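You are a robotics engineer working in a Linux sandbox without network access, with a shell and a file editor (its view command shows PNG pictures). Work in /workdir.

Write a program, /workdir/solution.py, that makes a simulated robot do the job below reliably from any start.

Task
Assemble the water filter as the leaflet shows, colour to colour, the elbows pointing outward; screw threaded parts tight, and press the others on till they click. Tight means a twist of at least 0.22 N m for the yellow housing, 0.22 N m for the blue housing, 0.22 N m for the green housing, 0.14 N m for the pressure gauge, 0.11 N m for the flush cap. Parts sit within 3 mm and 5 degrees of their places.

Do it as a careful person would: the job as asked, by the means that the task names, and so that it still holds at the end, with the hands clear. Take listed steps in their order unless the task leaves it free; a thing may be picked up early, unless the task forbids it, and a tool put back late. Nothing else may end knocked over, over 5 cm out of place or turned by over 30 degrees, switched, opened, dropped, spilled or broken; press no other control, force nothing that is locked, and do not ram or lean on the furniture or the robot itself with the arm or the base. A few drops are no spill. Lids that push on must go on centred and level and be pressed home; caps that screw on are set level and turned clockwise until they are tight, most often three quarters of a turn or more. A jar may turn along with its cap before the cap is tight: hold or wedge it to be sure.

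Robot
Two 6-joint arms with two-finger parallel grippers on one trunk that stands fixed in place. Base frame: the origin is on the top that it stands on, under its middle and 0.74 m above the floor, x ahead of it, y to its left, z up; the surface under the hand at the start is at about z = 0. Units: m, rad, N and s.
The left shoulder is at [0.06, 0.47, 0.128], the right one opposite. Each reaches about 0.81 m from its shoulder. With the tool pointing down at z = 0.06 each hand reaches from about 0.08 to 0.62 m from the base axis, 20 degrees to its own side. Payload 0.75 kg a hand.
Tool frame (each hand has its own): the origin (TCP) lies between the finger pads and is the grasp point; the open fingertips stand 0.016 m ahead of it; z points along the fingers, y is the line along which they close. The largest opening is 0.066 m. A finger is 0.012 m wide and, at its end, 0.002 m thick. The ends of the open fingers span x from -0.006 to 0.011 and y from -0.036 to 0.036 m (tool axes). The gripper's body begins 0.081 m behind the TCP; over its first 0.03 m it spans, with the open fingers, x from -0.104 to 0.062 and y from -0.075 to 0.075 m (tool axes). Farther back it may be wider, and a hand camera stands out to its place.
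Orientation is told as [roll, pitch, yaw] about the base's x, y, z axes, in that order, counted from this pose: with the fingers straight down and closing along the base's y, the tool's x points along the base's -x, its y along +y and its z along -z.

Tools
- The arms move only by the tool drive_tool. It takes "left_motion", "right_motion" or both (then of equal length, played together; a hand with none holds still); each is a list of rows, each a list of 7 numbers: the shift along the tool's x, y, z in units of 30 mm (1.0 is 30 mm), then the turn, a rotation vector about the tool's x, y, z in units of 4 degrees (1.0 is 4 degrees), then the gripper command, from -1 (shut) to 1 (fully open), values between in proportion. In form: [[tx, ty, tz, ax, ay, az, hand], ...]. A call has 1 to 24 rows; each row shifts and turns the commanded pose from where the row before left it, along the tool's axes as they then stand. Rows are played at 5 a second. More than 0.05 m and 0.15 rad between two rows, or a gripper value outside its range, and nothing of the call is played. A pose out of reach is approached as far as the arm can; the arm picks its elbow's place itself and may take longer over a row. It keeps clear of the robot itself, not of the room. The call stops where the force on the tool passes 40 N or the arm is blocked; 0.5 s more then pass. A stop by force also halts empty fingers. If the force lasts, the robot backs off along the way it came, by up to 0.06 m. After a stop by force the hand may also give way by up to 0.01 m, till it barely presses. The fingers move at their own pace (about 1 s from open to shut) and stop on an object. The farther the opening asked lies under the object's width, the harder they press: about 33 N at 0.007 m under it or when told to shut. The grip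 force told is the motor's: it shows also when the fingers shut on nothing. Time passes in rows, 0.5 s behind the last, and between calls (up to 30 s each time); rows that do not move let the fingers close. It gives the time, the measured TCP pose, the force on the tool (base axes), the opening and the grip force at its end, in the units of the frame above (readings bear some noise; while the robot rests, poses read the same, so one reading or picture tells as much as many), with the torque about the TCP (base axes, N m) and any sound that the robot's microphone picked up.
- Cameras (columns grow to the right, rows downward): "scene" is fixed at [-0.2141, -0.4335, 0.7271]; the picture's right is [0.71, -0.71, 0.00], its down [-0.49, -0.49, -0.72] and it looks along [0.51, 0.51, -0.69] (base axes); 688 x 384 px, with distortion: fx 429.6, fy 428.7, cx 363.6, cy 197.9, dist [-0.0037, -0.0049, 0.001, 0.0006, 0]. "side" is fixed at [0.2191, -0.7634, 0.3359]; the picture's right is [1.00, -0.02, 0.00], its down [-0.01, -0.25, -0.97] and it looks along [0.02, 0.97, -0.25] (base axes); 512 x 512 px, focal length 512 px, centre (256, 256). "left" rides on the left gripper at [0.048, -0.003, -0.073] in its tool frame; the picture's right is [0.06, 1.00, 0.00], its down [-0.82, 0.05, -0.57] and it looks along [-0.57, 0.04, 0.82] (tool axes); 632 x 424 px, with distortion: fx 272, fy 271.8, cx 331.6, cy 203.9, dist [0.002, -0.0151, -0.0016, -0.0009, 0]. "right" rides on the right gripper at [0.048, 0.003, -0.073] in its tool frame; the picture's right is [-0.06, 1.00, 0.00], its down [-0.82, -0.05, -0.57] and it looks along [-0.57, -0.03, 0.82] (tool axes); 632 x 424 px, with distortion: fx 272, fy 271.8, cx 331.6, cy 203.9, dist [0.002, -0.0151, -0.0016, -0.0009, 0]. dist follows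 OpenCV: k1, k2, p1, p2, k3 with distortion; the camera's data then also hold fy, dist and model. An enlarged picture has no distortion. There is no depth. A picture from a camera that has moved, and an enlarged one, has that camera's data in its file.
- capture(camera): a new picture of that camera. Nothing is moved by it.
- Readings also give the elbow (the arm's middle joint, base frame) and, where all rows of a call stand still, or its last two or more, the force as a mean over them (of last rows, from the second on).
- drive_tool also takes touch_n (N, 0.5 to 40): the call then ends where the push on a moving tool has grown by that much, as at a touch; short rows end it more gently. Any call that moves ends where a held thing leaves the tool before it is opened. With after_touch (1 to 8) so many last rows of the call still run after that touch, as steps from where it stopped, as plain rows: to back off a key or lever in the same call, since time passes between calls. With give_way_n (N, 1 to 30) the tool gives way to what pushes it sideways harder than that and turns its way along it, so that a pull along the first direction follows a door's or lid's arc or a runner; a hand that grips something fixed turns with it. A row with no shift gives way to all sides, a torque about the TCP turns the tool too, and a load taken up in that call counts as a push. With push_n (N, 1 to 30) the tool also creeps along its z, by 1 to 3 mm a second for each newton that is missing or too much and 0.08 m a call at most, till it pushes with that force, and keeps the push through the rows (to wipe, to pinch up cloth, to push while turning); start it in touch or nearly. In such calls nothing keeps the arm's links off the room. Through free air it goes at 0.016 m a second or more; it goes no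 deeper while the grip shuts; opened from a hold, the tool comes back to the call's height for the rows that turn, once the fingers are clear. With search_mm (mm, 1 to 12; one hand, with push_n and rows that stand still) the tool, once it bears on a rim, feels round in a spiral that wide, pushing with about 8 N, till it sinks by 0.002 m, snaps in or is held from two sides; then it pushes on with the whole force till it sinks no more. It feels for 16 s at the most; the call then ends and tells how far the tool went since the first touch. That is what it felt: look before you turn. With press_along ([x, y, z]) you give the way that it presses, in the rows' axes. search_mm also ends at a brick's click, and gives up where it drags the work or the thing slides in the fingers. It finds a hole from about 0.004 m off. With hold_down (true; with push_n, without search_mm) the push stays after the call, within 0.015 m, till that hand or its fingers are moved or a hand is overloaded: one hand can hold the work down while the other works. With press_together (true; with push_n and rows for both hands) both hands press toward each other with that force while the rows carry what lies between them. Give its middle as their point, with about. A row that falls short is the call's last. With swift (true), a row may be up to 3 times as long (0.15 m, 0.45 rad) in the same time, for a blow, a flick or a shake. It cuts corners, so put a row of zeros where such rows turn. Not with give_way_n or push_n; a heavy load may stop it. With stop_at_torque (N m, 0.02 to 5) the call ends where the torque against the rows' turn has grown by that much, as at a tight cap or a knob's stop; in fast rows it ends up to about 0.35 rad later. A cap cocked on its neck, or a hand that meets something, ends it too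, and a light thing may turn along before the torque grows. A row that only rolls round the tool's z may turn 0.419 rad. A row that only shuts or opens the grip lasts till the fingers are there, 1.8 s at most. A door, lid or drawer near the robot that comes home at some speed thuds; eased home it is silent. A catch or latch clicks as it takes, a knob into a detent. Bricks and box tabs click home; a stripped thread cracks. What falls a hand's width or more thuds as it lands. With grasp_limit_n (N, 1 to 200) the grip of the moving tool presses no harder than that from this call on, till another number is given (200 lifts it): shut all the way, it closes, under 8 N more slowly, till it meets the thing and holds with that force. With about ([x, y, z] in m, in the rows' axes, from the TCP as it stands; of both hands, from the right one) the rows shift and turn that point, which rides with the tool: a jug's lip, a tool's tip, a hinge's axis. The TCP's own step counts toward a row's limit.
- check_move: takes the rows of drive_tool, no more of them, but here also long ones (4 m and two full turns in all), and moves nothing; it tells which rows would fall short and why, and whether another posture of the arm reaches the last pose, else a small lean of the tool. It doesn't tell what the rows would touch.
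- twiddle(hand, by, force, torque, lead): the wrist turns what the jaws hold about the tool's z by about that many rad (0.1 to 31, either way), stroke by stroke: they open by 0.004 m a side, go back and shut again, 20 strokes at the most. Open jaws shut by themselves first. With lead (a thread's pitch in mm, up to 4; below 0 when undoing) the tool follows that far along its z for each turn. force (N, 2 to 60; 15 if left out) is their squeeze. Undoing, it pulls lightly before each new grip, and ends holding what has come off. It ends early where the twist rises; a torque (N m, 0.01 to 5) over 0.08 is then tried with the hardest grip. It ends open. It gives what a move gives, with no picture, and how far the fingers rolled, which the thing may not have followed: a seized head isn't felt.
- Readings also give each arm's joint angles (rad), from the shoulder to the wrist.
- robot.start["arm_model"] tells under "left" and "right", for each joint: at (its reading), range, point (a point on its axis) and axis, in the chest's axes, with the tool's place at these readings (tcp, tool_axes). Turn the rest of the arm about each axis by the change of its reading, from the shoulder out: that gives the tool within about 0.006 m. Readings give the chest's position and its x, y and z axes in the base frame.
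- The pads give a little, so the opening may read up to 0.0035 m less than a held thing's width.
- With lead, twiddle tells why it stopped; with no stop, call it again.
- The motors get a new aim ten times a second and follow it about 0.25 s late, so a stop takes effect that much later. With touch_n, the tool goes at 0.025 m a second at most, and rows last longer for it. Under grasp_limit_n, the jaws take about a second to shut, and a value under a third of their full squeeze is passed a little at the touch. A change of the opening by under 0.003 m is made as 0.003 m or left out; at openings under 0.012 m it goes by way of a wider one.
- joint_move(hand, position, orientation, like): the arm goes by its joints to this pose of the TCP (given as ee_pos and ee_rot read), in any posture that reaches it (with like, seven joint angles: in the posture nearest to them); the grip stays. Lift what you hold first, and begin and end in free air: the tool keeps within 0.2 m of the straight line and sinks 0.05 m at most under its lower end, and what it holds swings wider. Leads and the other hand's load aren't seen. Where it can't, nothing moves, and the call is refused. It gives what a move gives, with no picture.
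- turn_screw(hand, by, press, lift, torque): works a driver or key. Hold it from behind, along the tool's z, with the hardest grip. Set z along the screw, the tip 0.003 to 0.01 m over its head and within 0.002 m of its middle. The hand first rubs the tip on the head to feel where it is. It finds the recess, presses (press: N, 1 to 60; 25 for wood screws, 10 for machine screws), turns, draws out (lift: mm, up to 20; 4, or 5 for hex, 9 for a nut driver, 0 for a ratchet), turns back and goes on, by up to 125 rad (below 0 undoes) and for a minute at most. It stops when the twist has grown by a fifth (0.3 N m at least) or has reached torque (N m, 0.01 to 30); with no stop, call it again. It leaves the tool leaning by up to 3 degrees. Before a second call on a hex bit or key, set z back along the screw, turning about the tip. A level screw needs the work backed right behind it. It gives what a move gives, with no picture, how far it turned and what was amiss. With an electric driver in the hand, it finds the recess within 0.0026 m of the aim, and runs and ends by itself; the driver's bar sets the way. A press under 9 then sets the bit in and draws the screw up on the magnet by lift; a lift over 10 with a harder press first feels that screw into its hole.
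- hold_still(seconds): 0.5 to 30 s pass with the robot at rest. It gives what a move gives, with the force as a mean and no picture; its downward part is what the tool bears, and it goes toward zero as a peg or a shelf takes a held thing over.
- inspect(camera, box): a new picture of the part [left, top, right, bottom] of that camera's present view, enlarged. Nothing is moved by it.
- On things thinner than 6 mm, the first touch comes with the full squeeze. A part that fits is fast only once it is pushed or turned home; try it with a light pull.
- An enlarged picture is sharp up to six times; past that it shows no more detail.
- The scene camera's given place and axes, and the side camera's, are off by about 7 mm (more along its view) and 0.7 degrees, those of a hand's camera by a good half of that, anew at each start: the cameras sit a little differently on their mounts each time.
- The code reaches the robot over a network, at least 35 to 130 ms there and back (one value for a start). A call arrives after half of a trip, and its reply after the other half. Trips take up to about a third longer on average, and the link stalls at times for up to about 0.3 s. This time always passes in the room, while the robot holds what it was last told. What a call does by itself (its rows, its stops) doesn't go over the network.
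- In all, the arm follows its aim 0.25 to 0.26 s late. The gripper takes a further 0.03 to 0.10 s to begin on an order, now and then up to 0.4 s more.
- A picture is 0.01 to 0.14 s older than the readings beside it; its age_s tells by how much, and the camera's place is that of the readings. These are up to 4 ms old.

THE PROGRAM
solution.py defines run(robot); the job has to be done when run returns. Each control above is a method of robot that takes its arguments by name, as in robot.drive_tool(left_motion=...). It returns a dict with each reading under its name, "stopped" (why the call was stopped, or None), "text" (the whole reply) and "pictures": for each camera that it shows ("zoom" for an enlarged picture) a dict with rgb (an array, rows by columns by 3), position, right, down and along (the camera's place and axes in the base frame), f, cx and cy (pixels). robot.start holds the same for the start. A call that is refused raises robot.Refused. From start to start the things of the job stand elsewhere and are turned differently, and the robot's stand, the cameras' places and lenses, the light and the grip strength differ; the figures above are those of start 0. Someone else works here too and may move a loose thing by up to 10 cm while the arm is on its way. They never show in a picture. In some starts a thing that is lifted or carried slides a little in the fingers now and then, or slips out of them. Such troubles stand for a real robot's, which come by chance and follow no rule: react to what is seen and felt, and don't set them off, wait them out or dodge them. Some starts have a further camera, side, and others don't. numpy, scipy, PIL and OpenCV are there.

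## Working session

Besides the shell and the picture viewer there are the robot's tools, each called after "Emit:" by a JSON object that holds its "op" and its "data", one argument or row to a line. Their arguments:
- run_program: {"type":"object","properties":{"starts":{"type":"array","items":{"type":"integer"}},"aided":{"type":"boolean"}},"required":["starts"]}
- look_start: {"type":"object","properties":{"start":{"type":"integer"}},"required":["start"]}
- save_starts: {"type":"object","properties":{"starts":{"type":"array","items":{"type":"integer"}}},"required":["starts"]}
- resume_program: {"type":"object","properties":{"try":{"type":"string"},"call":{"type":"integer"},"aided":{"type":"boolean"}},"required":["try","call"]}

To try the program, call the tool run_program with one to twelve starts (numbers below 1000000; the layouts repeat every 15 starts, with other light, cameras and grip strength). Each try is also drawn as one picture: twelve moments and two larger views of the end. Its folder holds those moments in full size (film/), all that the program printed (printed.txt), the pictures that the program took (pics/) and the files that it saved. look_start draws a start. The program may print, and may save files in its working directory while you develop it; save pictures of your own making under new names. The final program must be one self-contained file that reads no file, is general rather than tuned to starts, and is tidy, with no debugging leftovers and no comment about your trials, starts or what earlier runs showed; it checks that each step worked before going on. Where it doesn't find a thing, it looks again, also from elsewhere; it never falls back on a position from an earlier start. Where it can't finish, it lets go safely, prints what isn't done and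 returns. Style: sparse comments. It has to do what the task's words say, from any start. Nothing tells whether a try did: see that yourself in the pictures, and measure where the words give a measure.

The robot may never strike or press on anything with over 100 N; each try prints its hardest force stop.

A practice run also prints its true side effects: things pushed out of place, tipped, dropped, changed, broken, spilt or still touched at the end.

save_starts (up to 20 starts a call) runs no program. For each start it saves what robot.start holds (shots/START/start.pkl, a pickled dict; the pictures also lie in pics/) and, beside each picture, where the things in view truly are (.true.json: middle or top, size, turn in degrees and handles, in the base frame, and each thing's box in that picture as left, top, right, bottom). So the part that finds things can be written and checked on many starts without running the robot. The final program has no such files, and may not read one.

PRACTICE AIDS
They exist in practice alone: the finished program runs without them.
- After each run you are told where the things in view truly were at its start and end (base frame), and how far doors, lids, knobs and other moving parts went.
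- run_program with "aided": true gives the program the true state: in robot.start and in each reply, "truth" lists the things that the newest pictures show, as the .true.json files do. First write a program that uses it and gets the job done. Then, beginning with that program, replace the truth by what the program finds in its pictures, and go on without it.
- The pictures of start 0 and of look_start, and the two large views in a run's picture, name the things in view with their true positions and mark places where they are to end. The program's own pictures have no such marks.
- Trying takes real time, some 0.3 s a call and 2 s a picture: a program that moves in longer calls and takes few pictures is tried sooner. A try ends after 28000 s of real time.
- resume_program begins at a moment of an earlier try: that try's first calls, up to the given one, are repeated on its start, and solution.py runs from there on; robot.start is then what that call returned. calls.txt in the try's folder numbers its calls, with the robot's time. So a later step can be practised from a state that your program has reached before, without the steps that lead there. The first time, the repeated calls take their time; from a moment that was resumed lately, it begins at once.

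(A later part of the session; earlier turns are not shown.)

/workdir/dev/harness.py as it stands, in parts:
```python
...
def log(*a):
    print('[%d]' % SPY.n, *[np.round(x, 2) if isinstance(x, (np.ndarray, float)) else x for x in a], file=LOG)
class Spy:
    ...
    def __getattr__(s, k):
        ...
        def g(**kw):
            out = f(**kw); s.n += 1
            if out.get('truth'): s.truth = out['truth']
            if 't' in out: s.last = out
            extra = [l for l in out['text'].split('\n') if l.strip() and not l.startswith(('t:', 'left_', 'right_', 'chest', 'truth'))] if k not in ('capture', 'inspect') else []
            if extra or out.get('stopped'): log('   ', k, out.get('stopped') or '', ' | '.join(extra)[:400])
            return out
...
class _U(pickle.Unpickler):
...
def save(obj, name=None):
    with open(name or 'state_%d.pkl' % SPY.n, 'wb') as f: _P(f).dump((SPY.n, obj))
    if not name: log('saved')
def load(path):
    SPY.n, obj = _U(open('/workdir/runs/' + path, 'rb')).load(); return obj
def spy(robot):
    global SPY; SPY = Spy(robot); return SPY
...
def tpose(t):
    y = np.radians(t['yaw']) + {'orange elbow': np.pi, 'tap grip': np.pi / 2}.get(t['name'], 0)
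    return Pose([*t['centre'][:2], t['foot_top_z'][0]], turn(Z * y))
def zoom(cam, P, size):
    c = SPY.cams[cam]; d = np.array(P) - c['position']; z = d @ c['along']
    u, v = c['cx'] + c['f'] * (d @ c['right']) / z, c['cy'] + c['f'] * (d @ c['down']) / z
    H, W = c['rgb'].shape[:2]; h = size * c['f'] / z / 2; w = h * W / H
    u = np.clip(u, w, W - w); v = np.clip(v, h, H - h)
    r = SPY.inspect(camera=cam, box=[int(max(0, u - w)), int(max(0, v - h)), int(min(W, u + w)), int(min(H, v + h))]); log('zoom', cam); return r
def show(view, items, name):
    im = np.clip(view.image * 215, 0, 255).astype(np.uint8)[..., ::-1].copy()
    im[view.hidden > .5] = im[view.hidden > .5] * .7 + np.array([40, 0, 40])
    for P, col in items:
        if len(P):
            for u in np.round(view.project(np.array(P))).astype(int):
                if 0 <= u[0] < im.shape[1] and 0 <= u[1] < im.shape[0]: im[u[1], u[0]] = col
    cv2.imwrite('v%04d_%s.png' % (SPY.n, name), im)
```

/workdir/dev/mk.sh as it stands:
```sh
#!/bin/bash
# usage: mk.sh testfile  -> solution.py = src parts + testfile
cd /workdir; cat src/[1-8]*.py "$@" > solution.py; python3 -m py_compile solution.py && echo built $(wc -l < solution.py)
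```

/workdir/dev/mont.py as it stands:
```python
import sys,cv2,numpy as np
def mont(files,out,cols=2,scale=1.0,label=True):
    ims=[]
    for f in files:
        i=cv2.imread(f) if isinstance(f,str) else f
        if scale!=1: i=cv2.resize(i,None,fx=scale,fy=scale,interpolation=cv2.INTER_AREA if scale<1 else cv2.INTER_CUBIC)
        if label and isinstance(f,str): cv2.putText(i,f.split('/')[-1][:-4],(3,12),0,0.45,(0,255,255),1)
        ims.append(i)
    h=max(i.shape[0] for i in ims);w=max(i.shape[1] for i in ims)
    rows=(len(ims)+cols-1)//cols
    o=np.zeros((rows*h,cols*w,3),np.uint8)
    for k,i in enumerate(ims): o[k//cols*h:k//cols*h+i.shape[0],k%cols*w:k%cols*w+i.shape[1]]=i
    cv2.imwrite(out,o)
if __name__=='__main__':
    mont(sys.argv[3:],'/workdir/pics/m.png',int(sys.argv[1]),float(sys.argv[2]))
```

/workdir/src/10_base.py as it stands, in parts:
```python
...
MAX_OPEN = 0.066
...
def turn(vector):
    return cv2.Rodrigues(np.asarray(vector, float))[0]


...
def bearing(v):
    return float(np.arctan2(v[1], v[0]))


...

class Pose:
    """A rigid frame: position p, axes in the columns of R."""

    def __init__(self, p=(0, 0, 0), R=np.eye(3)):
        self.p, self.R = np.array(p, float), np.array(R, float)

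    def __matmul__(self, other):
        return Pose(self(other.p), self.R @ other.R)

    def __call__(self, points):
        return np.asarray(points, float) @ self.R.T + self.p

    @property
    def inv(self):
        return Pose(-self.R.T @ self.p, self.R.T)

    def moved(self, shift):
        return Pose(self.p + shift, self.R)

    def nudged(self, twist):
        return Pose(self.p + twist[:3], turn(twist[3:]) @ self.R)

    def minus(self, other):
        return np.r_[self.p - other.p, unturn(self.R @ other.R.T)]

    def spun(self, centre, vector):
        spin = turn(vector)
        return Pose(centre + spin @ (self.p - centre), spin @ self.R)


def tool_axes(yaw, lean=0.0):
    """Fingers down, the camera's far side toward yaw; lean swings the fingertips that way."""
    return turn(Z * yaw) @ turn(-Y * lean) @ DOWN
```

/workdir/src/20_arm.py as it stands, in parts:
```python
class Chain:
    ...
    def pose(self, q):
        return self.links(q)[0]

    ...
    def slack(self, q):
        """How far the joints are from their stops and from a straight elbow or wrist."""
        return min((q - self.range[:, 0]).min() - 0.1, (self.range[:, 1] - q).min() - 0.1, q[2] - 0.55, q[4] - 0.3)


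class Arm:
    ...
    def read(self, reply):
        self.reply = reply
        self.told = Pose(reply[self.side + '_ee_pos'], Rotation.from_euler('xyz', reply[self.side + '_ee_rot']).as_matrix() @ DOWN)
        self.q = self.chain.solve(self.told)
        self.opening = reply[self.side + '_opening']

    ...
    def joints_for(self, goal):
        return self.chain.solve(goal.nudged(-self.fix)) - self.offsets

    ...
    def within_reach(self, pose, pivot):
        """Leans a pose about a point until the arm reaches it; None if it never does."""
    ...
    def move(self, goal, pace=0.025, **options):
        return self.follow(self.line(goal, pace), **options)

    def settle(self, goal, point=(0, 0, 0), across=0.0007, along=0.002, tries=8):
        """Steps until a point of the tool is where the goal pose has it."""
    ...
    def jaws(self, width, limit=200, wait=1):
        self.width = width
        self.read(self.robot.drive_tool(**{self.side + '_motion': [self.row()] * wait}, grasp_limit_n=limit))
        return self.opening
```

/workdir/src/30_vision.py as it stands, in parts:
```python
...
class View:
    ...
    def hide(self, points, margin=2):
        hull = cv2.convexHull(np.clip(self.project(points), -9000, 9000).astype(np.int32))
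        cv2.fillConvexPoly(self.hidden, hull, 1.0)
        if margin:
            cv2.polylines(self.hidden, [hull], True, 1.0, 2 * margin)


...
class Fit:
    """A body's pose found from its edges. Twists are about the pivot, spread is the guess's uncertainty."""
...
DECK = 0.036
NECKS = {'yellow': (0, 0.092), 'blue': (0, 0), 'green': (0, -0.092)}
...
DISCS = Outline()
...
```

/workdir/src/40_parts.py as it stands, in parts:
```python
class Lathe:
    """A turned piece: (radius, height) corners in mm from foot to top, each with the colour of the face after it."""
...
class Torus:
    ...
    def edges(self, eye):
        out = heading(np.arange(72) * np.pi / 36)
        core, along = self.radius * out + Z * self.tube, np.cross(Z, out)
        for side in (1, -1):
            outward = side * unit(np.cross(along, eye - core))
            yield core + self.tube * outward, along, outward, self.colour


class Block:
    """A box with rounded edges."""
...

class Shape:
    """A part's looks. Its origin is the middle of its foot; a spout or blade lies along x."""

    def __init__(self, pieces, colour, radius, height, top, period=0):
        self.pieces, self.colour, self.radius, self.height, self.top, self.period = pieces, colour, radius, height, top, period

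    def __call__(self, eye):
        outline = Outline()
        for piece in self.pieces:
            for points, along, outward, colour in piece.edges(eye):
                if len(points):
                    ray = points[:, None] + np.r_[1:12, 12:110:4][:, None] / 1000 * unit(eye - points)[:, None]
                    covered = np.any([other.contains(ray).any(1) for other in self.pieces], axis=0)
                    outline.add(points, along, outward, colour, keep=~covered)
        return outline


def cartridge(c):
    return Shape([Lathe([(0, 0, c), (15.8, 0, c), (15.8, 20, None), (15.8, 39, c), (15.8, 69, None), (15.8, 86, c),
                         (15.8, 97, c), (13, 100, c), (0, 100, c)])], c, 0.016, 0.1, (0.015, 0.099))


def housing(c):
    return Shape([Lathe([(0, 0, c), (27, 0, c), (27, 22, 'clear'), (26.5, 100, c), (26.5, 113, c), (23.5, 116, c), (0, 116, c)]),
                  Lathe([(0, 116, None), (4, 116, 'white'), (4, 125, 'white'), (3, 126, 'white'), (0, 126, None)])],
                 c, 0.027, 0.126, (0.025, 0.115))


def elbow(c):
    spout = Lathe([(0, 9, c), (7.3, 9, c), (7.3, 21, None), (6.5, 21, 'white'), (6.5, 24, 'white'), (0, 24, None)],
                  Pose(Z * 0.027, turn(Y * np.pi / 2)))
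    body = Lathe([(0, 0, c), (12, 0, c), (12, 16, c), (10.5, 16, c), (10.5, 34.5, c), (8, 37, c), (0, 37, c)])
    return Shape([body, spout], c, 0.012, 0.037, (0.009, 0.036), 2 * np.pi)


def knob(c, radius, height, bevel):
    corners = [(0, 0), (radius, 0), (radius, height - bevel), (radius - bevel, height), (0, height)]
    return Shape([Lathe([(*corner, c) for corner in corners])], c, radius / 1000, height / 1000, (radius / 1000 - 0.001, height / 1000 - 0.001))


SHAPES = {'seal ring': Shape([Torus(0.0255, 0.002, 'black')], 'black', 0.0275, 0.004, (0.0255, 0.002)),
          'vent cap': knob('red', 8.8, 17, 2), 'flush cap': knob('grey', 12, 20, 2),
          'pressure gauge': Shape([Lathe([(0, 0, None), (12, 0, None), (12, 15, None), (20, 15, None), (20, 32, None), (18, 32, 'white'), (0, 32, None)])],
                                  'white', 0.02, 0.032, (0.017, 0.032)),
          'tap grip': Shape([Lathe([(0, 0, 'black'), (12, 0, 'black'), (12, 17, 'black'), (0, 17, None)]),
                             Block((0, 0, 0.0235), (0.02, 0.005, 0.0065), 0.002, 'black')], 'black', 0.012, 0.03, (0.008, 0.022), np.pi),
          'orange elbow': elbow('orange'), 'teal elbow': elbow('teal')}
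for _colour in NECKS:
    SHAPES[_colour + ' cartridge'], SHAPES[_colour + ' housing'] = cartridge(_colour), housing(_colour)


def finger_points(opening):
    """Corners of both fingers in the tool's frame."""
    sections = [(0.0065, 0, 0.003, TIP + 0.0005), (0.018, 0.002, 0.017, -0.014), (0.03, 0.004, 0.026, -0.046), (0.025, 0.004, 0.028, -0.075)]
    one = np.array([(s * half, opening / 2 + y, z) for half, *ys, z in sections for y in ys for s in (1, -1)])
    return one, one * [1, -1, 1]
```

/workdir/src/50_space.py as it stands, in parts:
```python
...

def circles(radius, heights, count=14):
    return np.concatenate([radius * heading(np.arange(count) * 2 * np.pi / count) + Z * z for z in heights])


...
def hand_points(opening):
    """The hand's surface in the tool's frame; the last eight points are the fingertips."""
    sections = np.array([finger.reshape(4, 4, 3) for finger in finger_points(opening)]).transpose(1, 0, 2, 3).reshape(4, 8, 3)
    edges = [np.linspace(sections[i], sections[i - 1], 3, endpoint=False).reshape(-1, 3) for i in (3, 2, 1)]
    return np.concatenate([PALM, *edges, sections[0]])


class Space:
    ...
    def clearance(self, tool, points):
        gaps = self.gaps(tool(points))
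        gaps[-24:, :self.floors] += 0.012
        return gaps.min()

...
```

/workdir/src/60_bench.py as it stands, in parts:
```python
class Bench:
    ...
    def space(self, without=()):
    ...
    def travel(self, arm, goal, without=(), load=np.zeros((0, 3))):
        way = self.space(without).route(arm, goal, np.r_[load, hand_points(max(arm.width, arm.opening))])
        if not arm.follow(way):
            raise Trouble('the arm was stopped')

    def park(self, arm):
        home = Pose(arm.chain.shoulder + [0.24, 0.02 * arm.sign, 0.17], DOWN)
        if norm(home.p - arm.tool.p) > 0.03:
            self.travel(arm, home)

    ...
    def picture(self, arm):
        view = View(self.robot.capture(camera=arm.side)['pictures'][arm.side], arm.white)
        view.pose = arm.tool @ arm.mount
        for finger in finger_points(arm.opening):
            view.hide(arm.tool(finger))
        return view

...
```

```bash
cd /workdir; d=$(ls -d runs/* | tail -1); echo $d; cat $d/log.txt; ls $d; tail -3 $d/calls.txt | cut -c1-200
```

```text
runs/011_start6
[1]     drive_tool  left joints allow a turn about the tool's z of: [2.967, -3.142]
[2]     drive_tool  right joints allow a turn about the tool's z of: [3.142, -2.967]
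[4]     drive_tool  left joints allow a turn about the tool's z of: [2.967, -2.967]
[5] left True [0.23 0.16 0.26] [  5.46   3.48  -1.14  29.69 -39.54  -5.49]
[6]     drive_tool  left joints allow a turn about the tool's z of: [4.363, -1.571]
[7] left True [0.24 0.07 0.2 ] [ -0.89   2.15   1.28   0.26  13.35 -29.11]
[8]     drive_tool  left joints allow a turn about the tool's z of: [4.363, -1.571]
[9] left True [0.16 0.14 0.18] [ 1.65 -1.92 -0.76 -3.13 -4.05  1.27]
[10]     drive_tool  left joints allow a turn about the tool's z of: [2.967, -2.967]
[11] left True [0.27 0.11 0.19] [ 1.    0.08 -0.51 -2.27  3.04 -2.99]
[12]     drive_tool  left joints allow a turn about the tool's z of: [1.745, -4.189]
[13] left True [0.29 0.22 0.18] [-0.72  1.02  0.82  1.23 -2.28 -3.57]
[14]     drive_tool  left joints allow a turn about the tool's z of: [1.571, -4.363]
[15] left True [0.32 0.12 0.2 ] [ 0.74  0.15 -0.99 -1.67  2.27  0.83]
[16]     drive_tool  left joints allow a turn about the tool's z of: [2.618, -3.491]
[17] left True [0.28 0.09 0.24] [ 1.26  0.52 -0.23 -1.9   2.73  0.67]
[18]     drive_tool  left joints allow a turn about the tool's z of: [2.967, -2.967]
[19]     drive_tool  right joints allow a turn about the tool's z of: [2.967, -2.967]
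[20] right True [ 0.24 -0.09  0.26] [ -0.79   0.09   6.62  27.65  25.52 -36.27]
[21]     drive_tool  right joints allow a turn about the tool's z of: [1.571, -4.363]
[22] right True [0.24 0.02 0.2 ] [-8.88  5.81 -0.08 -1.89  5.58 -9.4 ]
[23]     drive_tool  right joints allow a turn about the tool's z of: [1.92, -4.189]
[24] right True [ 0.17 -0.06  0.18] [-0.23 -1.81 -0.62 -3.1   0.65  7.83]
[25]     drive_tool  right joints allow a turn about the tool's z of: [2.967, -2.967]
[26] right True [ 0.27 -0.02  0.19] [ 0.46 -0.71 -0.02  2.75  2.56  1.22]
[27]     drive_tool  right joints allow a turn about the tool's z of: [4.189, -1.745]
[28] right True [ 0.3  -0.13  0.18] [ 0.5  -0.04  0.12  0.4   4.23  1.39]
[29]     drive_tool  right joints allow a turn about the tool's z of: [4.363, -1.571]
[30] right True [ 0.32 -0.03  0.2 ] [ 0.68  0.53 -0.02 -2.58 -0.84  2.69]
[31]     drive_tool  right joints allow a turn about the tool's z of: [3.491, -2.443]
[32] right True [ 0.27 -0.02  0.24] [-0.47  0.39  0.01 -0.92 -1.44 -0.87]
[33]     drive_tool  right joints allow a turn about the tool's z of: [3.142, -2.793]
[33] [312.59  42.52   0.02] [[  9.28   0.3   -6.87 -39.18  10.82 -40.21  -0.97   0.68   3.54  -1.95   1.98   0.94]
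 [ -5.67   0.64  -2.41  31.95 -12.89  41.24   5.41   0.57  -6.91   3.24   0.7    1.03]]
[34] 16 /workdir/runs/011_start6 True
[34] saved
calls.txt
film
film.png
log.txt
pics
printed.txt
solution.py
state_34.pkl
32 50.1 s capture
33 54.9 s drive_tool
34 55.0 s capture
```

```bash
cd /workdir; python3 - <<'E'
s=open('src/40_parts.py').read()
a=s.index("class Shape:");b=s.index("    def __call__(self, eye):")
s=s[:a]+'''class Shape:
    """A part's looks and how it is held. Its origin is the middle of its foot; a spout or blade lies along x."""

    def __init__(self, pieces, colour, radius, height, hold, top, width=None, boxes=None, period=0):
        self.pieces, self.colour, self.radius, self.height, self.hold, self.top = pieces, colour, radius, height, hold, top
        self.width, self.period = width or 2 * radius, period
        self.boxes = boxes or [((0, 0, 0), (0, 0, height), radius)]
        self.skin = np.concatenate([circles(swell, np.linspace(low[2], high[2], 2 + int((high[2] - low[2]) / 0.025))) + (x, 0, 0)
                                    for low, high, swell in self.boxes for x in {low[0], high[0]}])

'''+s[b:]
a=s.index("def cartridge(c)");b=s.index("def finger_points")
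s=s[:a]+'''def cartridge(c):
    body = Lathe([(0, 0, c), (15.8, 0, c), (15.8, 20, None), (15.8, 39, c), (15.8, 69, None), (15.8, 86, c), (15.8, 97, c), (13, 100, c), (0, 100, c)])
    return Shape([body], c, 0.016, 0.1, 0.086, (0.015, 0.099))


def housing(c):
    body = Lathe([(0, 0, c), (27, 0, c), (27, 22, 'clear'), (26.5, 100, c), (26.5, 113, c), (23.5, 116, c), (0, 116, c)])
    nipple = Lathe([(0, 116, None), (4, 116, 'white'), (4, 125, 'white'), (3, 126, 'white'), (0, 126, None)])
    return Shape([body, nipple], c, 0.027, 0.126, 0.107, (0.025, 0.115),
                 boxes=[((0, 0, 0), (0, 0, 0.116), 0.027), ((0, 0, 0.116), (0, 0, 0.126), 0.004)])


def elbow(c):
    spout = Lathe([(0, 9, c), (7.3, 9, c), (7.3, 21, None), (6.5, 21, 'white'), (6.5, 24, 'white'), (0, 24, None)],
                  Pose(Z * 0.027, turn(Y * np.pi / 2)))
    body = Lathe([(0, 0, c), (12, 0, c), (12, 16, c), (10.5, 16, c), (10.5, 34.5, c), (8, 37, c), (0, 37, c)])
    return Shape([body, spout], c, 0.012, 0.037, 0.025, (0.009, 0.036), 0.021,
                 [((0, 0, 0), (0, 0, 0.037), 0.012), ((0.017, 0, 0.02), (0.017, 0, 0.034), 0.008)], 2 * np.pi)


def knob(c, radius, height, bevel, hold):
    corners = [(0, 0), (radius, 0), (radius, height - bevel), (radius - bevel, height), (0, height)]
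    return Shape([Lathe([(*corner, c) for corner in corners])], c, radius / 1000, height / 1000, hold, (radius / 1000 - 0.001, height / 1000 - 0.001))


SHAPES = {'seal ring': Shape([Torus(0.0255, 0.002, 'black')], 'black', 0.0275, 0.004, 0.005, (0.0255, 0.002)),
          'vent cap': knob('red', 8.8, 17, 2, 0.01), 'flush cap': knob('grey', 12, 20, 2, 0.012),
          'pressure gauge': Shape([Lathe([(0, 0, None), (12, 0, None), (12, 15, None), (20, 15, None), (20, 32, None), (18, 32, 'white'), (0, 32, None)])],
                                  'white', 0.02, 0.032, 0.024, (0.017, 0.032)),
          'tap grip': Shape([Lathe([(0, 0, 'black'), (12, 0, 'black'), (12, 17, 'black'), (0, 17, None)]),
                             Block((0, 0, 0.0235), (0.02, 0.005, 0.0065), 0.002, 'black')], 'black', 0.012, 0.03, 0.0255, (0.008, 0.022), 0.01,
                            [((0, 0, 0), (0, 0, 0.017), 0.012), ((-0.015, 0, 0.017), (0.015, 0, 0.03), 0.006)], np.pi),
          'orange elbow': elbow('orange'), 'teal elbow': elbow('teal')}
for _colour in NECKS:
    SHAPES[_colour + ' cartridge'], SHAPES[_colour + ' housing'] = cartridge(_colour), housing(_colour)


'''+s[b:]
open('src/40_parts.py','w').write(s)
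s=open('src/50_space.py').read()
a=s.index("def circles");b=s.index("PALM =")
c=s[a:b];s=s[:a]+s[b:]
open('src/50_space.py','w').write(s)
s=open('src/10_base.py').read()
s=s.replace("class Pose:",c+"class Pose:")
open('src/10_base.py','w').write(s)
s=open('dev/harness.py').read()
s=s.replace("and not l.startswith(","and 'joints allow' not in l and not l.startswith(")
open('dev/harness.py','w').write(s)
E
cat > dev/exp.py <<'E'
PAD = np.array([0, 0, 0.010])
class Part:
    def __init__(s, name, pose): s.name, s.shape, s.pose = name, SHAPES[name], pose
def grasp_pose(pose, shape, yaw, lean):
    return pose @ Pose(Z * shape.hold, tool_axes(yaw, lean)) @ Pose(-PAD)
def stance(arm, space, pose, shape, lean, yaws, rise):
    best = (np.inf, None, None)
    points = hand_points(min(MAX_OPEN, shape.width + 0.016))
    for yaw in yaws:
        tool = grasp_pose(pose, shape, yaw, lean)
        if min(arm.chain.slack(arm.joints_for(tool.moved(Z * h))) for h in (0, rise)) < 0: continue
        gap = min(space.clearance(tool.moved(Z * h), points) for h in (0, .02, .05))
        q = arm.joints_for(tool)
        cost = (max(0, 0.018 - gap) / 0.005) ** 2 + 0.3 * q[5] ** 2 + q[3] ** 2
        if cost < best[0]: best = (cost, tool, gap)
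    return best
ALL = np.arange(24) * np.pi / 12
def resume(robot, path):
    spy(robot); b, T, SPY.cams = load(path)
    for a in b.arms: a.read(robot.start) if 't' in robot.start and 'left_ee_pos' in robot.start else None
    if not b.parts:
        b.parts = [Part(t['name'], tpose(t)) for t in T]
        r = [p for p in b.parts if p.name == 'seal ring']
        b.rack = Pose(r[1].pose.p * [1, 1, 0], turn(Z * bearing(r[0].pose.p - r[2].pose.p)))
    return b, T
def pts(shape, pose, view): return pose(np.array(shape(pose.inv(view.pose.p)).points))
def refit(b, arm, part, tag='fit', spread=(.005, .005, .0015)):
    v = b.picture(arm)
    f = Fit(v, part.shape, part.pose, [*spread, 1e-4, 1e-4, .2 if part.shape.period else 1e-4], (12, 6, 3, 2))
    log(tag, part.name, f.pose.minus(part.pose) * 1000, f.count, f.share)
    show(v, [(pts(part.shape, f.pose, v), (255, 0, 255))], tag)
    part.pose = f.pose
    return v
def inhand(b, arm, part, grip, tag='hand', fix=False):
    v = b.picture(arm); guess = arm.tool @ grip
    f = Fit(v, part.shape, guess, [.003, .0015, .003, .02, .1, .1 if part.shape.period else 1e-4], (12, 6, 3, 2), arm.tool(PAD), arm.tool.R)
    new = arm.tool.inv @ f.pose
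    log(tag, part.name, 'foot moved (tool)', new.minus(grip) * 1000, f.count, f.share)
    items = [(pts(part.shape, f.pose, v), (255, 0, 255))]
    if fix:
        if part.name != 'seal ring': v.hide(f.pose(part.shape.skin))
        for p in b.parts:
            if p is not part and p.pose and p.name != 'seal ring': v.hide(p.pose(p.shape.skin))
        tool = arm.tool
        m = Fit(v, lambda e: DISCS, b.manifold, [.002] * 3 + [.004] * 3, (6, 3, 2), tool.p)
        true = b.manifold @ m.pose.inv @ tool
        log('   fix', true.minus(tool) * 1000, m.count, m.share)
        arm.fix = true.minus(arm.chain.pose(arm.q + arm.offsets))
        items.append((m.pose(np.array(DISCS.points)), (0, 255, 0)))
    show(v, items, tag)
    return new
def st(arm, tag='', grip=None):
    r = arm.reply; s = arm.side
    log(tag, 'tcp', arm.tool.p * 1000, *(['foot', (arm.tool @ grip).p * 1000] if grip else []), 'F', arm.force, 'T', np.array(r[s + '_torque']), 'open %.1f' % (arm.opening * 1000), 'grip', r[s + '_finger_force'])
def seat(b, place, z=0): return b.manifold @ Pose((*place, DECK + z))
E
cat > dev/e2.py <<'E'
def run(robot):
    b, T = resume(robot, '011_start6/state_34.pkl')
    arm = b.arms[0]; ring = b.parts[0]
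    ring.pose = Pose(ring.pose.p, b.rack.R)
    c, tool, gap = stance(arm, b.space([ring]), ring.pose, ring.shape, 0, [0, np.pi], 0.05); log(c, gap)
    grip = tool.inv @ ring.pose
    b.travel(arm, tool.moved(Z * .04)); refit(b, arm, ring)
    tool = ring.pose @ grip.inv
    arm.move(tool.moved(Z * .008), .012); arm.settle(tool.moved(Z * .008)); refit(b, arm, ring)
    tool = ring.pose @ grip.inv
    arm.move(tool, .004); arm.settle(tool, along=.001); st(arm)
    save((b, T, SPY.cams))
    for lim in (1, 2, 4, 8):
        arm.jaws(0.0, lim); st(arm, 'lim %d' % lim); inhand(b, arm, ring, grip)
        zoom('scene', ring.pose.p, .1)
        arm.jaws(MAX_OPEN)
    for w in (.058, .055, .052):
        arm.jaws(w); st(arm, 'w %.3f' % w); inhand(b, arm, ring, grip)
    arm.move(tool.moved(Z * .04), .012); st(arm);  inhand(b, arm, ring, grip)
E
dev/mk.sh dev/harness.py dev/exp.py dev/e2.py
cat > dev/last.sh <<'E'
#!/bin/bash
cd /workdir; d=$(ls -d runs/* | tail -1); echo $d; cut -c1-${1:-260} $d/log.txt; ls $d | grep -E '^v0' | tr '\n' ' '
E
chmod +x dev/last.sh
```

```text
built 951
```

Emit:
{"op": "resume_program", "data": {
  "try": "011_start6",
  "call": 33
}}

```text
start 6: the program ran to its end; ended at 92 s after 37 calls; force stops 0; side effects: prefilter seal0 is still touched; picture: runs/012_start6/film.png
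truly, at the start (base frame, m): seal ring middle [0.422, 0.154, 0.029], turned -77.0 degrees; seal ring middle [0.442, 0.068, 0.029], turned -77.0 degrees; seal ring middle [0.461, -0.018, 0.029], turned -77.0 degrees; yellow cartridge middle [0.403, 0.361, 0.05], turned -109.0 degrees; yellow housing middle [0.545, -0.158, 0.063], turned -74.0 degrees; vent cap middle [0.154, -0.083, 0.009], turned -65.0 degrees; blue cartridge middle [0.264, 0.342, 0.05], turned -124.0 degrees; blue housing middle [0.454, -0.214, 0.063], turned -113.0 degrees; vent cap middle [0.368, -0.246, 0.009], turned -98.0 degrees; green cartridge middle [0.484, 0.233, 0.05], turned -83.0 degrees; green housing middle [0.337, -0.183, 0.063], turned -62.0 degrees; vent cap middle [0.24, -0.167, 0.009], turned -70.0 degrees; orange elbow middle [0.307, 0.28, 0.019], turned -157.0 degrees; teal elbow middle [0.413, 0.257, 0.019], turned 25.0 degrees; tap grip middle [0.16, 0.16, 0.015], turned 11.0 degrees; pressure gauge middle [0.131, 0.238, 0.016], turned -120.0 degrees
truly, at the end (base frame, m): seal ring middle [0.424, 0.15, 0.071], turned -77.0 degrees; seal ring middle [0.442, 0.068, 0.029], turned -77.0 degrees; seal ring middle [0.461, -0.018, 0.029], turned -77.0 degrees; yellow cartridge middle [0.403, 0.361, 0.05], turned -109.0 degrees; yellow housing middle [0.545, -0.158, 0.063], turned -74.0 degrees; vent cap middle [0.154, -0.083, 0.009], turned -65.0 degrees; blue cartridge middle [0.264, 0.342, 0.05], turned -124.0 degrees; blue housing middle [0.454, -0.214, 0.063], turned -113.0 degrees; vent cap middle [0.368, -0.246, 0.009], turned -98.0 degrees; green cartridge middle [0.484, 0.233, 0.05], turned -83.0 degrees; green housing middle [0.337, -0.183, 0.063], turned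 -62.0 degrees; vent cap middle [0.24, -0.167, 0.009], turned -70.0 degrees; orange elbow middle [0.307, 0.28, 0.019], turned -157.0 degrees; teal elbow middle [0.413, 0.257, 0.019], turned 25.0 degrees; tap grip middle [0.16, 0.16, 0.015], turned 11.0 degrees; pressure gauge middle [0.131, 0.238, 0.016], turned -120.0 degrees
```

```bash
cd /workdir; dev/last.sh; d=$(ls -d runs/* | tail -1); ls $d/pics; head -40 $d/calls.txt | tail -10
```

```text
runs/012_start6
[34] 0.11 0.02
[36] fit seal ring [ 0.98  2.59  1.01 -0.   -0.   -0.  ] 72 0.5
[46] fit seal ring [ 0.25  0.5   0.35 -0.   -0.   -0.  ] 70 0.49
[47]  tcp [423.39 157.65  42.92] F [ 1.  -0.1  3.2] T [ 0.17  0.1  -0.05] open 65.9 grip 0.0
[47] saved
[48] lim 1 tcp [423.49 158.94  39.61] F [-0.55  0.6   1.77] T [ 0.16  0.1  -0.03] open 36.8 grip 0.8
[49] hand seal ring foot moved (tool) [-3.47 -0.21  0.11  0.3  31.52  0.01] 9 0.1
[50] zoom scene
[52] lim 2 tcp [422.41 159.88  39.21] F [-0.94  0.95  1.04] T [0.14 0.06 0.01] open 34.2 grip 1.6
[53] hand seal ring foot moved (tool) [ -0.68   0.06  -0.69  -0.25 -19.28  -0.  ] 3 0.03
[54] zoom scene
[56] lim 4 tcp [422.41 159.88  39.21] F [-0.13  0.11  1.24] T [ 0.16  0.02 -0.05] open 33.9 grip 3.4
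[57] hand seal ring foot moved (tool) [ -0.45   0.07  -0.74  -0.22 -16.61  -0.  ] 3 0.03
[58] zoom scene
[60] lim 8 tcp [422.41 159.88  39.21] F [ 0.23 -0.18  1.13] T [ 0.15  0.09 -0.04] open 33.9 grip 8.9
[61] hand seal ring foot moved (tool) [ -0.67   0.08  -0.82  -0.31 -20.27  -0.  ] 3 0.03
[62] zoom scene
[64] w 0.058 tcp [422.41 159.88  39.21] F [0.09 0.11 1.26] T [ 0.13  0.06 -0.04] open 57.9 grip 0.1
[65] hand seal ring foot moved (tool) [ -6.89   0.36   2.63  -2.21 -75.05  -0.04] 53 0.38
[66] w 0.055 tcp [422.41 159.88  39.21] F [ 0.09 -0.05  1.39] T [0.14 0.09 0.  ] open 55.0 grip 0.0
[67] hand seal ring foot moved (tool) [ -6.89   0.32   2.65  -4.09 -76.3   -0.06] 54 0.41
[68] w 0.052 tcp [422.41 159.88  39.21] F [0.04 0.13 1.26] T [ 0.12  0.06 -0.05] open 51.8 grip 0.5
[69] hand seal ring foot moved (tool) [  -8.1     0.38    5.29   -7.07 -139.42   -0.05] 49 0.38
[70]  tcp [423.76 158.02  81.2 ] F [ 1.3 -1.4 -4.9] T [-0.08 -0.11  0.  ] open 51.8 grip 0.6
[71] hand seal ring foot moved (tool) [ -6.89   0.31   2.87  -5.85 -54.22   0.01] 46 0.36
v0036_fit.png v0046_fit.png v0049_hand.png v0053_hand.png v0057_hand.png v0061_hand.png v0065_hand.png v0067_hand.png v0069_hand.png v0071_hand.png 044_left.json
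044_left.png
056_left.json
056_left.png
059_left.json
059_left.png
060_zoom.json
060_zoom.png
064_left.json
064_left.png
065_zoom.json
065_zoom.png
069_left.json
069_left.png
070_zoom.json
070_zoom.png
074_left.json
074_left.png
075_zoom.json
075_zoom.png
079_left.json
079_left.png
081_left.json
081_left.png
083_left.json
083_left.png
085_left.json
085_left.png
31 50.0 s drive_tool
32 50.1 s capture
33 54.9 s drive_tool
34 58.9 s drive_tool
35 59.0 s capture
36 60.3 s drive_tool
37 61.1 s drive_tool
38 61.9 s drive_tool
39 62.6 s drive_tool
40 63.4 s drive_tool
```

```bash
cd /workdir; d=runs/012_start6; python3 dev/mont.py 3 0.9 $d/v0036*.png $d/v0046*.png $d/v0049*.png $d/v0065*.png $d/v0071*.png $d/pics/060_zoom.png
```

```text
(no output)
```

View /workdir/pics/m.png

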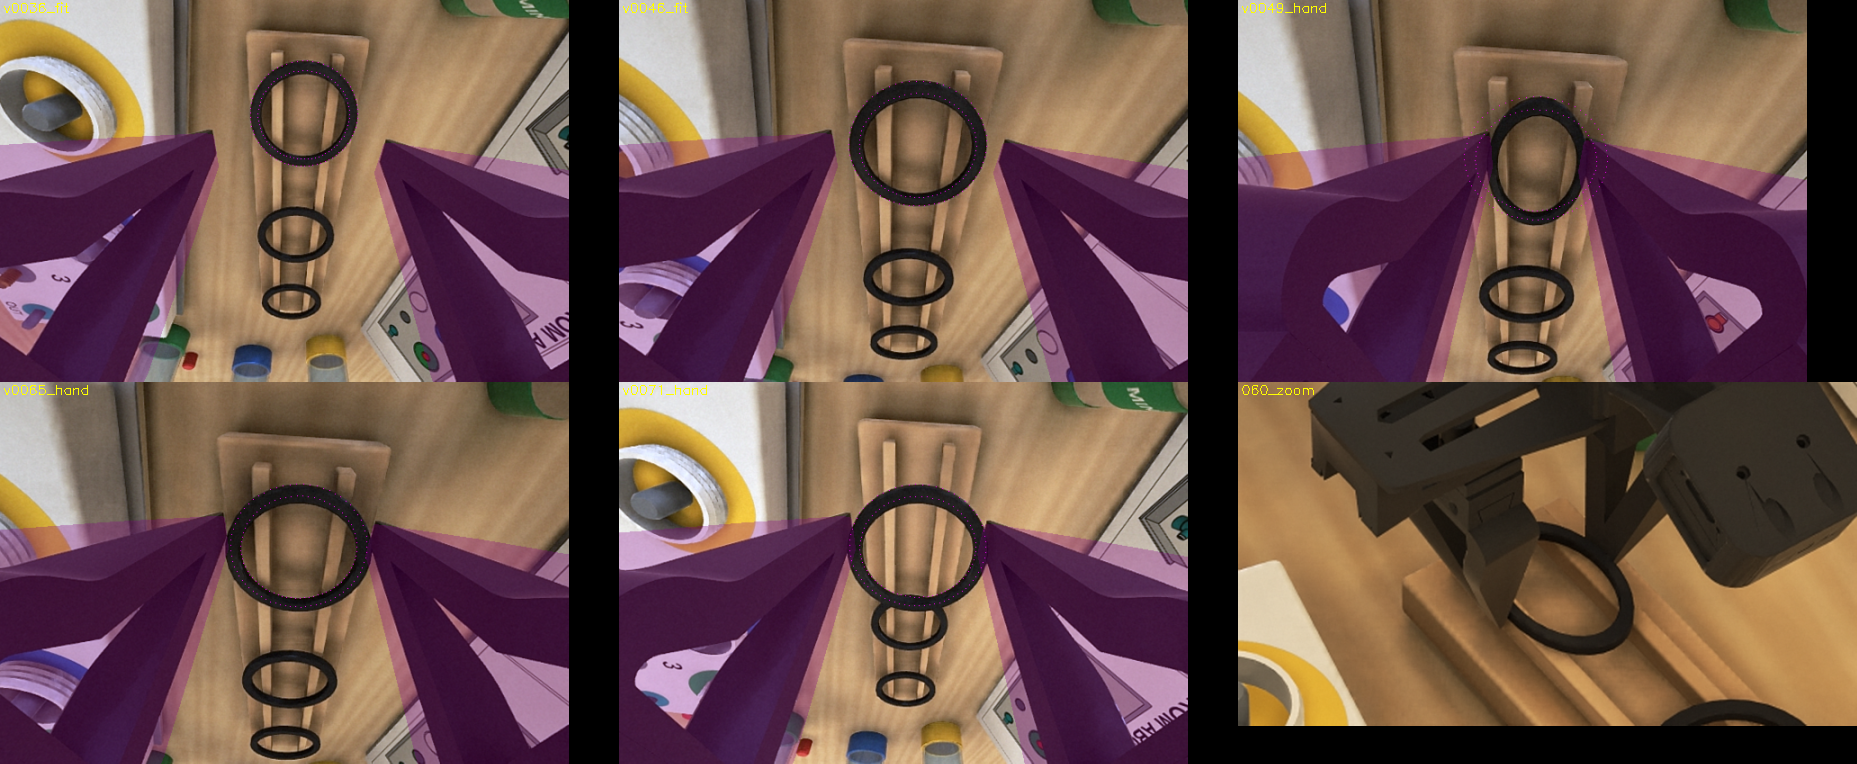

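```bash
cd /workdir; python3 - <<'E'
s=open('dev/harness.py').read()
s=s.replace("def load(path):\n    SPY.n, obj = _U(open('/workdir/runs/' + path, 'rb')).load(); return obj","def load(path, n=None):\n    SPY.n, obj = _U(open('/workdir/runs/' + path, 'rb')).load(); SPY.n = n or SPY.n; return obj")
s+='''    with open('v%04d_%s.pkl' % (SPY.n, name), 'wb') as f: pickle.dump(dict(raw=np.clip(view.raw,0,255).astype(np.uint8), white=view.white, p=view.pose.p, R=view.pose.R, hidden=view.hidden.astype(np.uint8), focal=view.focal, centre=view.centre, **extra), f)
'''
s=s.replace("def show(view, items, name):","def show(view, items, name, **extra):")
open('dev/harness.py','w').write(s)
s=open('dev/exp.py').read()
s=s.replace("def resume(robot, path):\n    spy(robot); b, T, SPY.cams = load(path)","def resume(robot, path, n=None):\n    spy(robot); b, T, SPY.cams = load(path, n)")
s=s.replace("(255, 0, 255))], tag)","(255, 0, 255))], tag, part=part.name, pp=f.pose.p, pR=f.pose.R)").replace("show(v, items, tag)","show(v, items, tag, part=part.name, pp=f.pose.p, pR=f.pose.R)")
s+='''
def pick(b, arm, part, lean=0, yaws=ALL, width=0, limit=200):
    c, tool, gap = stance(arm, b.space([part]), part.pose, part.shape, lean, yaws, 0.05); log('pick', part.name, c, gap)
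    grip = tool.inv @ part.pose
    arm.width = min(MAX_OPEN, part.shape.width + .024)
    up = Z * (part.shape.height - part.shape.hold + .03)
    b.travel(arm, tool.moved(up)); refit(b, arm, part)
    tool = part.pose @ grip.inv
    arm.move(tool, .008); arm.settle(tool, PAD, along=.0015, tries=4); st(arm); refit(b, arm, part)
    arm.jaws(width, limit); st(arm, 'shut')
    arm.move(arm.tool.moved(Z * .04), .012); st(arm, 'lifted')
    return inhand(b, arm, part, grip), grip
def over(b, arm, part, grip, target, lean, yaws, rise):
    c, tool, gap = stance(arm, b.space([part]), target, part.shape, lean, yaws, 0.03); log('over', part.name, c, gap)
    if not part.shape.period: target = Pose(target.p, turn(Z * bearing((tool @ grip).R[:, 0])))
    goal = target.moved(Z * rise) @ grip.inv
    b.travel(arm, arm.within_reach(goal, goal(grip.p)), [part], grip(part.shape.skin))
    return target
'''
open('dev/exp.py','w').write(s)
s=open('src/40_parts.py').read()
s=s.replace("Torus(0.0255, 0.002, 'black')","Torus(0.0255, 0.0027, 'black')").replace("self.radius * out + Z * self.tube","self.radius * out + Z * 0.002")
open('src/40_parts.py','w').write(s)
E
cat > dev/e2.py <<'E'
def run(robot):
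    b, T = resume(robot, '011_start6/state_34.pkl')
    for i, (arm, colour) in enumerate(((b.arms[0], 'yellow'), (b.arms[0], 'blue'), (b.arms[1], 'green'))):
        if i == 2: b.park(b.arms[0])
        ring = b.parts[i]; ring.pose = Pose(ring.pose.p, b.rack.R)
        grip, g0 = pick(b, arm, ring, 0, [0, np.pi], width=[.0535, .052, .054][i])
        target = over(b, arm, ring, grip, seat(b, NECKS[colour]), 0, ALL, .025)
        grip = inhand(b, arm, ring, grip, fix=True)
        goal = target.moved(Z * .02) @ grip.inv
        arm.settle(goal, grip.p, tries=4); st(arm, 'above', grip); log(target.p * 1000)
        for z in (.013, .007, .001):
            arm.move(target.moved(Z * z) @ grip.inv, .003); st(arm, 'z', grip); inhand(b, arm, ring, grip, fix=True)
        arm.jaws(MAX_OPEN); arm.move(arm.tool.moved(Z * .04), .012)
        ring.pose = target; refit(b, arm, ring, 'end', (.003, .003, .005))
        zoom('scene', target.p, .08)
    b.park(arm)
    save((b, T, SPY.cams))
E
dev/mk.sh dev/harness.py dev/exp.py dev/e2.py; sed -i "s/grep -E '^v0'/grep -E '^v.*png'/" dev/last.sh
```

```text
built 968
```

Emit:
{"op": "resume_program", "data": {
  "try": "011_start6",
  "call": 34
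}}

```text
start 6: the program crashed; ended at 102 s after 52 calls; force stops 0; side effects: none; picture: runs/013_start6/film.png
truly, at the start (base frame, m): seal ring middle [0.422, 0.154, 0.029], turned -77.0 degrees; seal ring middle [0.442, 0.068, 0.029], turned -77.0 degrees; seal ring middle [0.461, -0.018, 0.029], turned -77.0 degrees; yellow cartridge middle [0.403, 0.361, 0.05], turned -109.0 degrees; yellow housing middle [0.545, -0.158, 0.063], turned -74.0 degrees; vent cap middle [0.154, -0.083, 0.009], turned -65.0 degrees; blue cartridge middle [0.264, 0.342, 0.05], turned -124.0 degrees; blue housing middle [0.454, -0.214, 0.063], turned -113.0 degrees; vent cap middle [0.368, -0.246, 0.009], turned -98.0 degrees; green cartridge middle [0.484, 0.233, 0.05], turned -83.0 degrees; green housing middle [0.337, -0.183, 0.063], turned -62.0 degrees; vent cap middle [0.24, -0.167, 0.009], turned -70.0 degrees; orange elbow middle [0.307, 0.28, 0.019], turned -157.0 degrees; teal elbow middle [0.413, 0.257, 0.019], turned 25.0 degrees; tap grip middle [0.16, 0.16, 0.015], turned 11.0 degrees; pressure gauge middle [0.131, 0.238, 0.016], turned -120.0 degrees
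truly, at the end (base frame, m): seal ring middle [0.423, 0.154, 0.029], turned -77.0 degrees; seal ring middle [0.442, 0.068, 0.029], turned -77.0 degrees; seal ring middle [0.461, -0.018, 0.029], turned -77.0 degrees; yellow cartridge middle [0.403, 0.361, 0.05], turned -109.0 degrees; yellow housing middle [0.545, -0.158, 0.063], turned -74.0 degrees; vent cap middle [0.154, -0.083, 0.009], turned -65.0 degrees; blue cartridge middle [0.264, 0.342, 0.05], turned -124.0 degrees; blue housing middle [0.454, -0.214, 0.063], turned -113.0 degrees; vent cap middle [0.368, -0.246, 0.009], turned -98.0 degrees; green cartridge middle [0.484, 0.233, 0.05], turned -83.0 degrees; green housing middle [0.337, -0.183, 0.063], turned -62.0 degrees; vent cap middle [0.24, -0.167, 0.009], turned -70.0 degrees; orange elbow middle [0.307, 0.28, 0.019], turned -157.0 degrees; teal elbow middle [0.413, 0.257, 0.019], turned 25.0 degrees; tap grip middle [0.16, 0.16, 0.015], turned 11.0 degrees; pressure gauge middle [0.131, 0.238, 0.016], turned -120.0 degrees
Traceback (most recent call last):
  File "solution.py", line 957, in run
    grip, g0 = pick(b, arm, ring, 0, [0, np.pi], width=[.0535, .052, .054][i])
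               ~~~~^^^^^^^^^^^^^^^^^^^^^^^^^^^^^^^^^^^^^^^^^^^^^^^^^^^^^^^^^^^
  File "solution.py", line 937, in pick
    grip = tool.inv @ part.pose
           ^^^^^^^^
AttributeError: 'NoneType' object has no attribute 'inv'
```

```bash
cd /workdir; dev/last.sh; d=$(ls -d runs/* | tail -1); ls $d/pics | grep zoom.png
```

```text
runs/013_start6
[34] pick seal ring 0.11 0.02
[36] fit seal ring [ 1.47  1.38 -2.16  0.    0.   -0.  ] 100 0.69
[41]  tcp [423.61 156.31  39.85] F [ 2.3 -2.  -5.4] T [-0.02 -0.13 -0.03] open 65.9 grip 0.2
[42] fit seal ring [0.27 0.07 0.63 0.   0.   0.  ] 88 0.61
[43] shut tcp [423.91 156.11  40.25] F [ 1.81 -1.08 -3.59] T [ 0.11  0.01 -0.08] open 51.5 grip 1.2
[44] lifted tcp [422.17 157.44  78.31] F [ 1.6 -1.2 -4.6] T [-0.06 -0.17 -0.02] open 54.7 grip 0.2
[45] hand seal ring foot moved (tool) [  0.12  -0.37  -3.36   0.19 -92.27  -0.03] 5 0.04
[45] over seal ring 2.25 0.01
[47] hand seal ring foot moved (tool) [ 0.  0.  0.  0. -0. -0.] 0 0.0
[47]    fix [-0.23 -0.77 -0.53 -0.49  3.27 -1.44] 136 0.91
[51] above tcp [312.89 134.38  66.45] foot [311.84 135.34  54.89] F [ 5.3 -6.8 -2.6] T [0.09 0.16 0.  ] open 54.7 grip 0.1
[51] [312.27 134.52  36.02]
[52] z tcp [313.35 133.8   60.13] foot [312.38 134.65  48.55] F [ 0.  -0.5  4.1] T [0.15 0.14 0.  ] open 54.7 grip 0.1
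[53] hand seal ring foot moved (tool) [ 0.  0.  0.  0. -0.  0.] 0 0.0
[53]    fix [ 0.01 -0.12 -0.03  0.37  1.36 -0.  ] 115 0.88
[54] z tcp [313.14 134.09  52.91] foot [312.23 134.94  41.33] F [ 2.2 -3.3  6.7] T [-0.01  0.33 -0.01] open 54.7 grip 0.0
[55] hand seal ring foot moved (tool) [ 0.  0.  0. -0. -0.  0.] 0 0.0
[55]    fix [-0.17 -0.12  0.47 -0.28 -0.12 -0.74] 112 0.88
[56] z tcp [313.15 133.86  53.26] foot [312.26 134.65  41.68] F [ 0.9  0.6 16.1] T [ 0.09  0.4  -0.16] open 54.4 grip 0.1
[57] hand seal ring foot moved (tool) [ 0.  0.  0.  0. -0. -0.] 0 0.0
[57]    fix [-0.09 -0.04  0.04  0.56 -0.22  0.28] 113 0.89
[60] end seal ring [0. 0. 0. 0. 0. 0.] 0 0.0
[61] zoom scene
[61] pick seal ring 0.07 0.02
[63] fit seal ring [ 0.24  0.49 -2.49  0.    0.   -0.  ] 98 0.68
[65]  tcp [442.61  68.76  38.69] F [-1.7  3.   1.8] T [-0.12  0.01  0.03] open 65.6 grip 0.2
[66] fit seal ring [0.81 0.07 1.71 0.   0.   0.  ] 88 0.62
[67] shut tcp [441.02  68.77  36.38] F [-6.88  6.85  0.24] T [-0.08 -0.21 -0.03] open 51.5 grip 0.9
[68] lifted tcp [441.27  68.39  72.31] F [ 2.1 -1.4 -4.1] T [-0.09 -0.14  0.  ] open 51.8 grip 1.3
[69] hand seal ring foot moved (tool) [ -2.77   0.42   8.27   7.87 -88.29   0.01] 68 0.53
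[69] over seal ring 2.25 0.01
[71] hand seal ring foot moved (tool) [ 0.  0.  0. -0. -0.  0.] 0 0.0
[71]    fix [ 0.23  0.61 -0.58 -0.77 -1.87  2.35] 128 0.83
[75] above tcp [312.28  43.11  75.46] foot [313.02  43.1   52.03] F [-0.3 -0.6 -3.9] T [-0.15 -0.07  0.  ] open 51.5 grip 0.1
[75] [312.59  42.52  36.02]
[76] z tcp [311.67  43.06  68.43] foot [312.49  42.89  45.  ] F [  7.4 -13.1  -1.7] T [ 0.11  0.09 -0.02] open 51.5 grip 0.0
[77] hand seal ring foot moved (tool) [ 0.  0.  0.  0. -0. -0.] 0 0.0
[77]    fix [-0.22 -0.14  0.18 -0.22 -0.39  0.31] 104 0.79
[78] z tcp [311.15  42.5   66.98] foot [311.99  42.2   43.56] F [ 5.2 -8.7 -0.7] T [0.22 0.   0.  ] open 51.5 grip 0.2
[79] hand seal ring foot moved (tool) [ 0. -0.  0.  0. -0. -0.] 0 0.0
[79]    fix [ 0.22 -0.17  0.26  0.7   0.14 -0.97] 102 0.77
[80] z tcp [311.77  43.07  58.45] foot [312.63  42.83  35.03] F [-0.1 -0.8  3.4] T [0.13 0.18 0.02] open 51.5 grip 0.0
[81] hand seal ring foot moved (tool) [ 3.53  0.33  1.42 -0.27 77.5   0.01] 9 0.07
[81]    fix [-0.19 -0.09 -0.04 -0.3  -0.23  0.2 ] 96 0.76
[84] end seal ring [0. 0. 0. 0. 0. 0.] 0 0.0
[85] zoom scene
[86] pick seal ring inf None
v0036_fit.png v0042_fit.png v0045_hand.png v0047_hand.png v0053_hand.png v0055_hand.png v0057_hand.png v0060_end.png v0063_fit.png v0066_fit.png v0069_hand.png v0071_hand.png v0077_hand.png v0079_hand.png v0081_hand.png v0084_end.png 074_zoom.png
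101_zoom.png
```

```bash
cd /workdir; d=runs/013_start6; python3 dev/mont.py 3 0.9 $d/v0042*.png $d/v0045*.png $d/v0057*.png $d/v0066*.png $d/v0069*.png $d/v0081*.png
```

```text
(no output)
```

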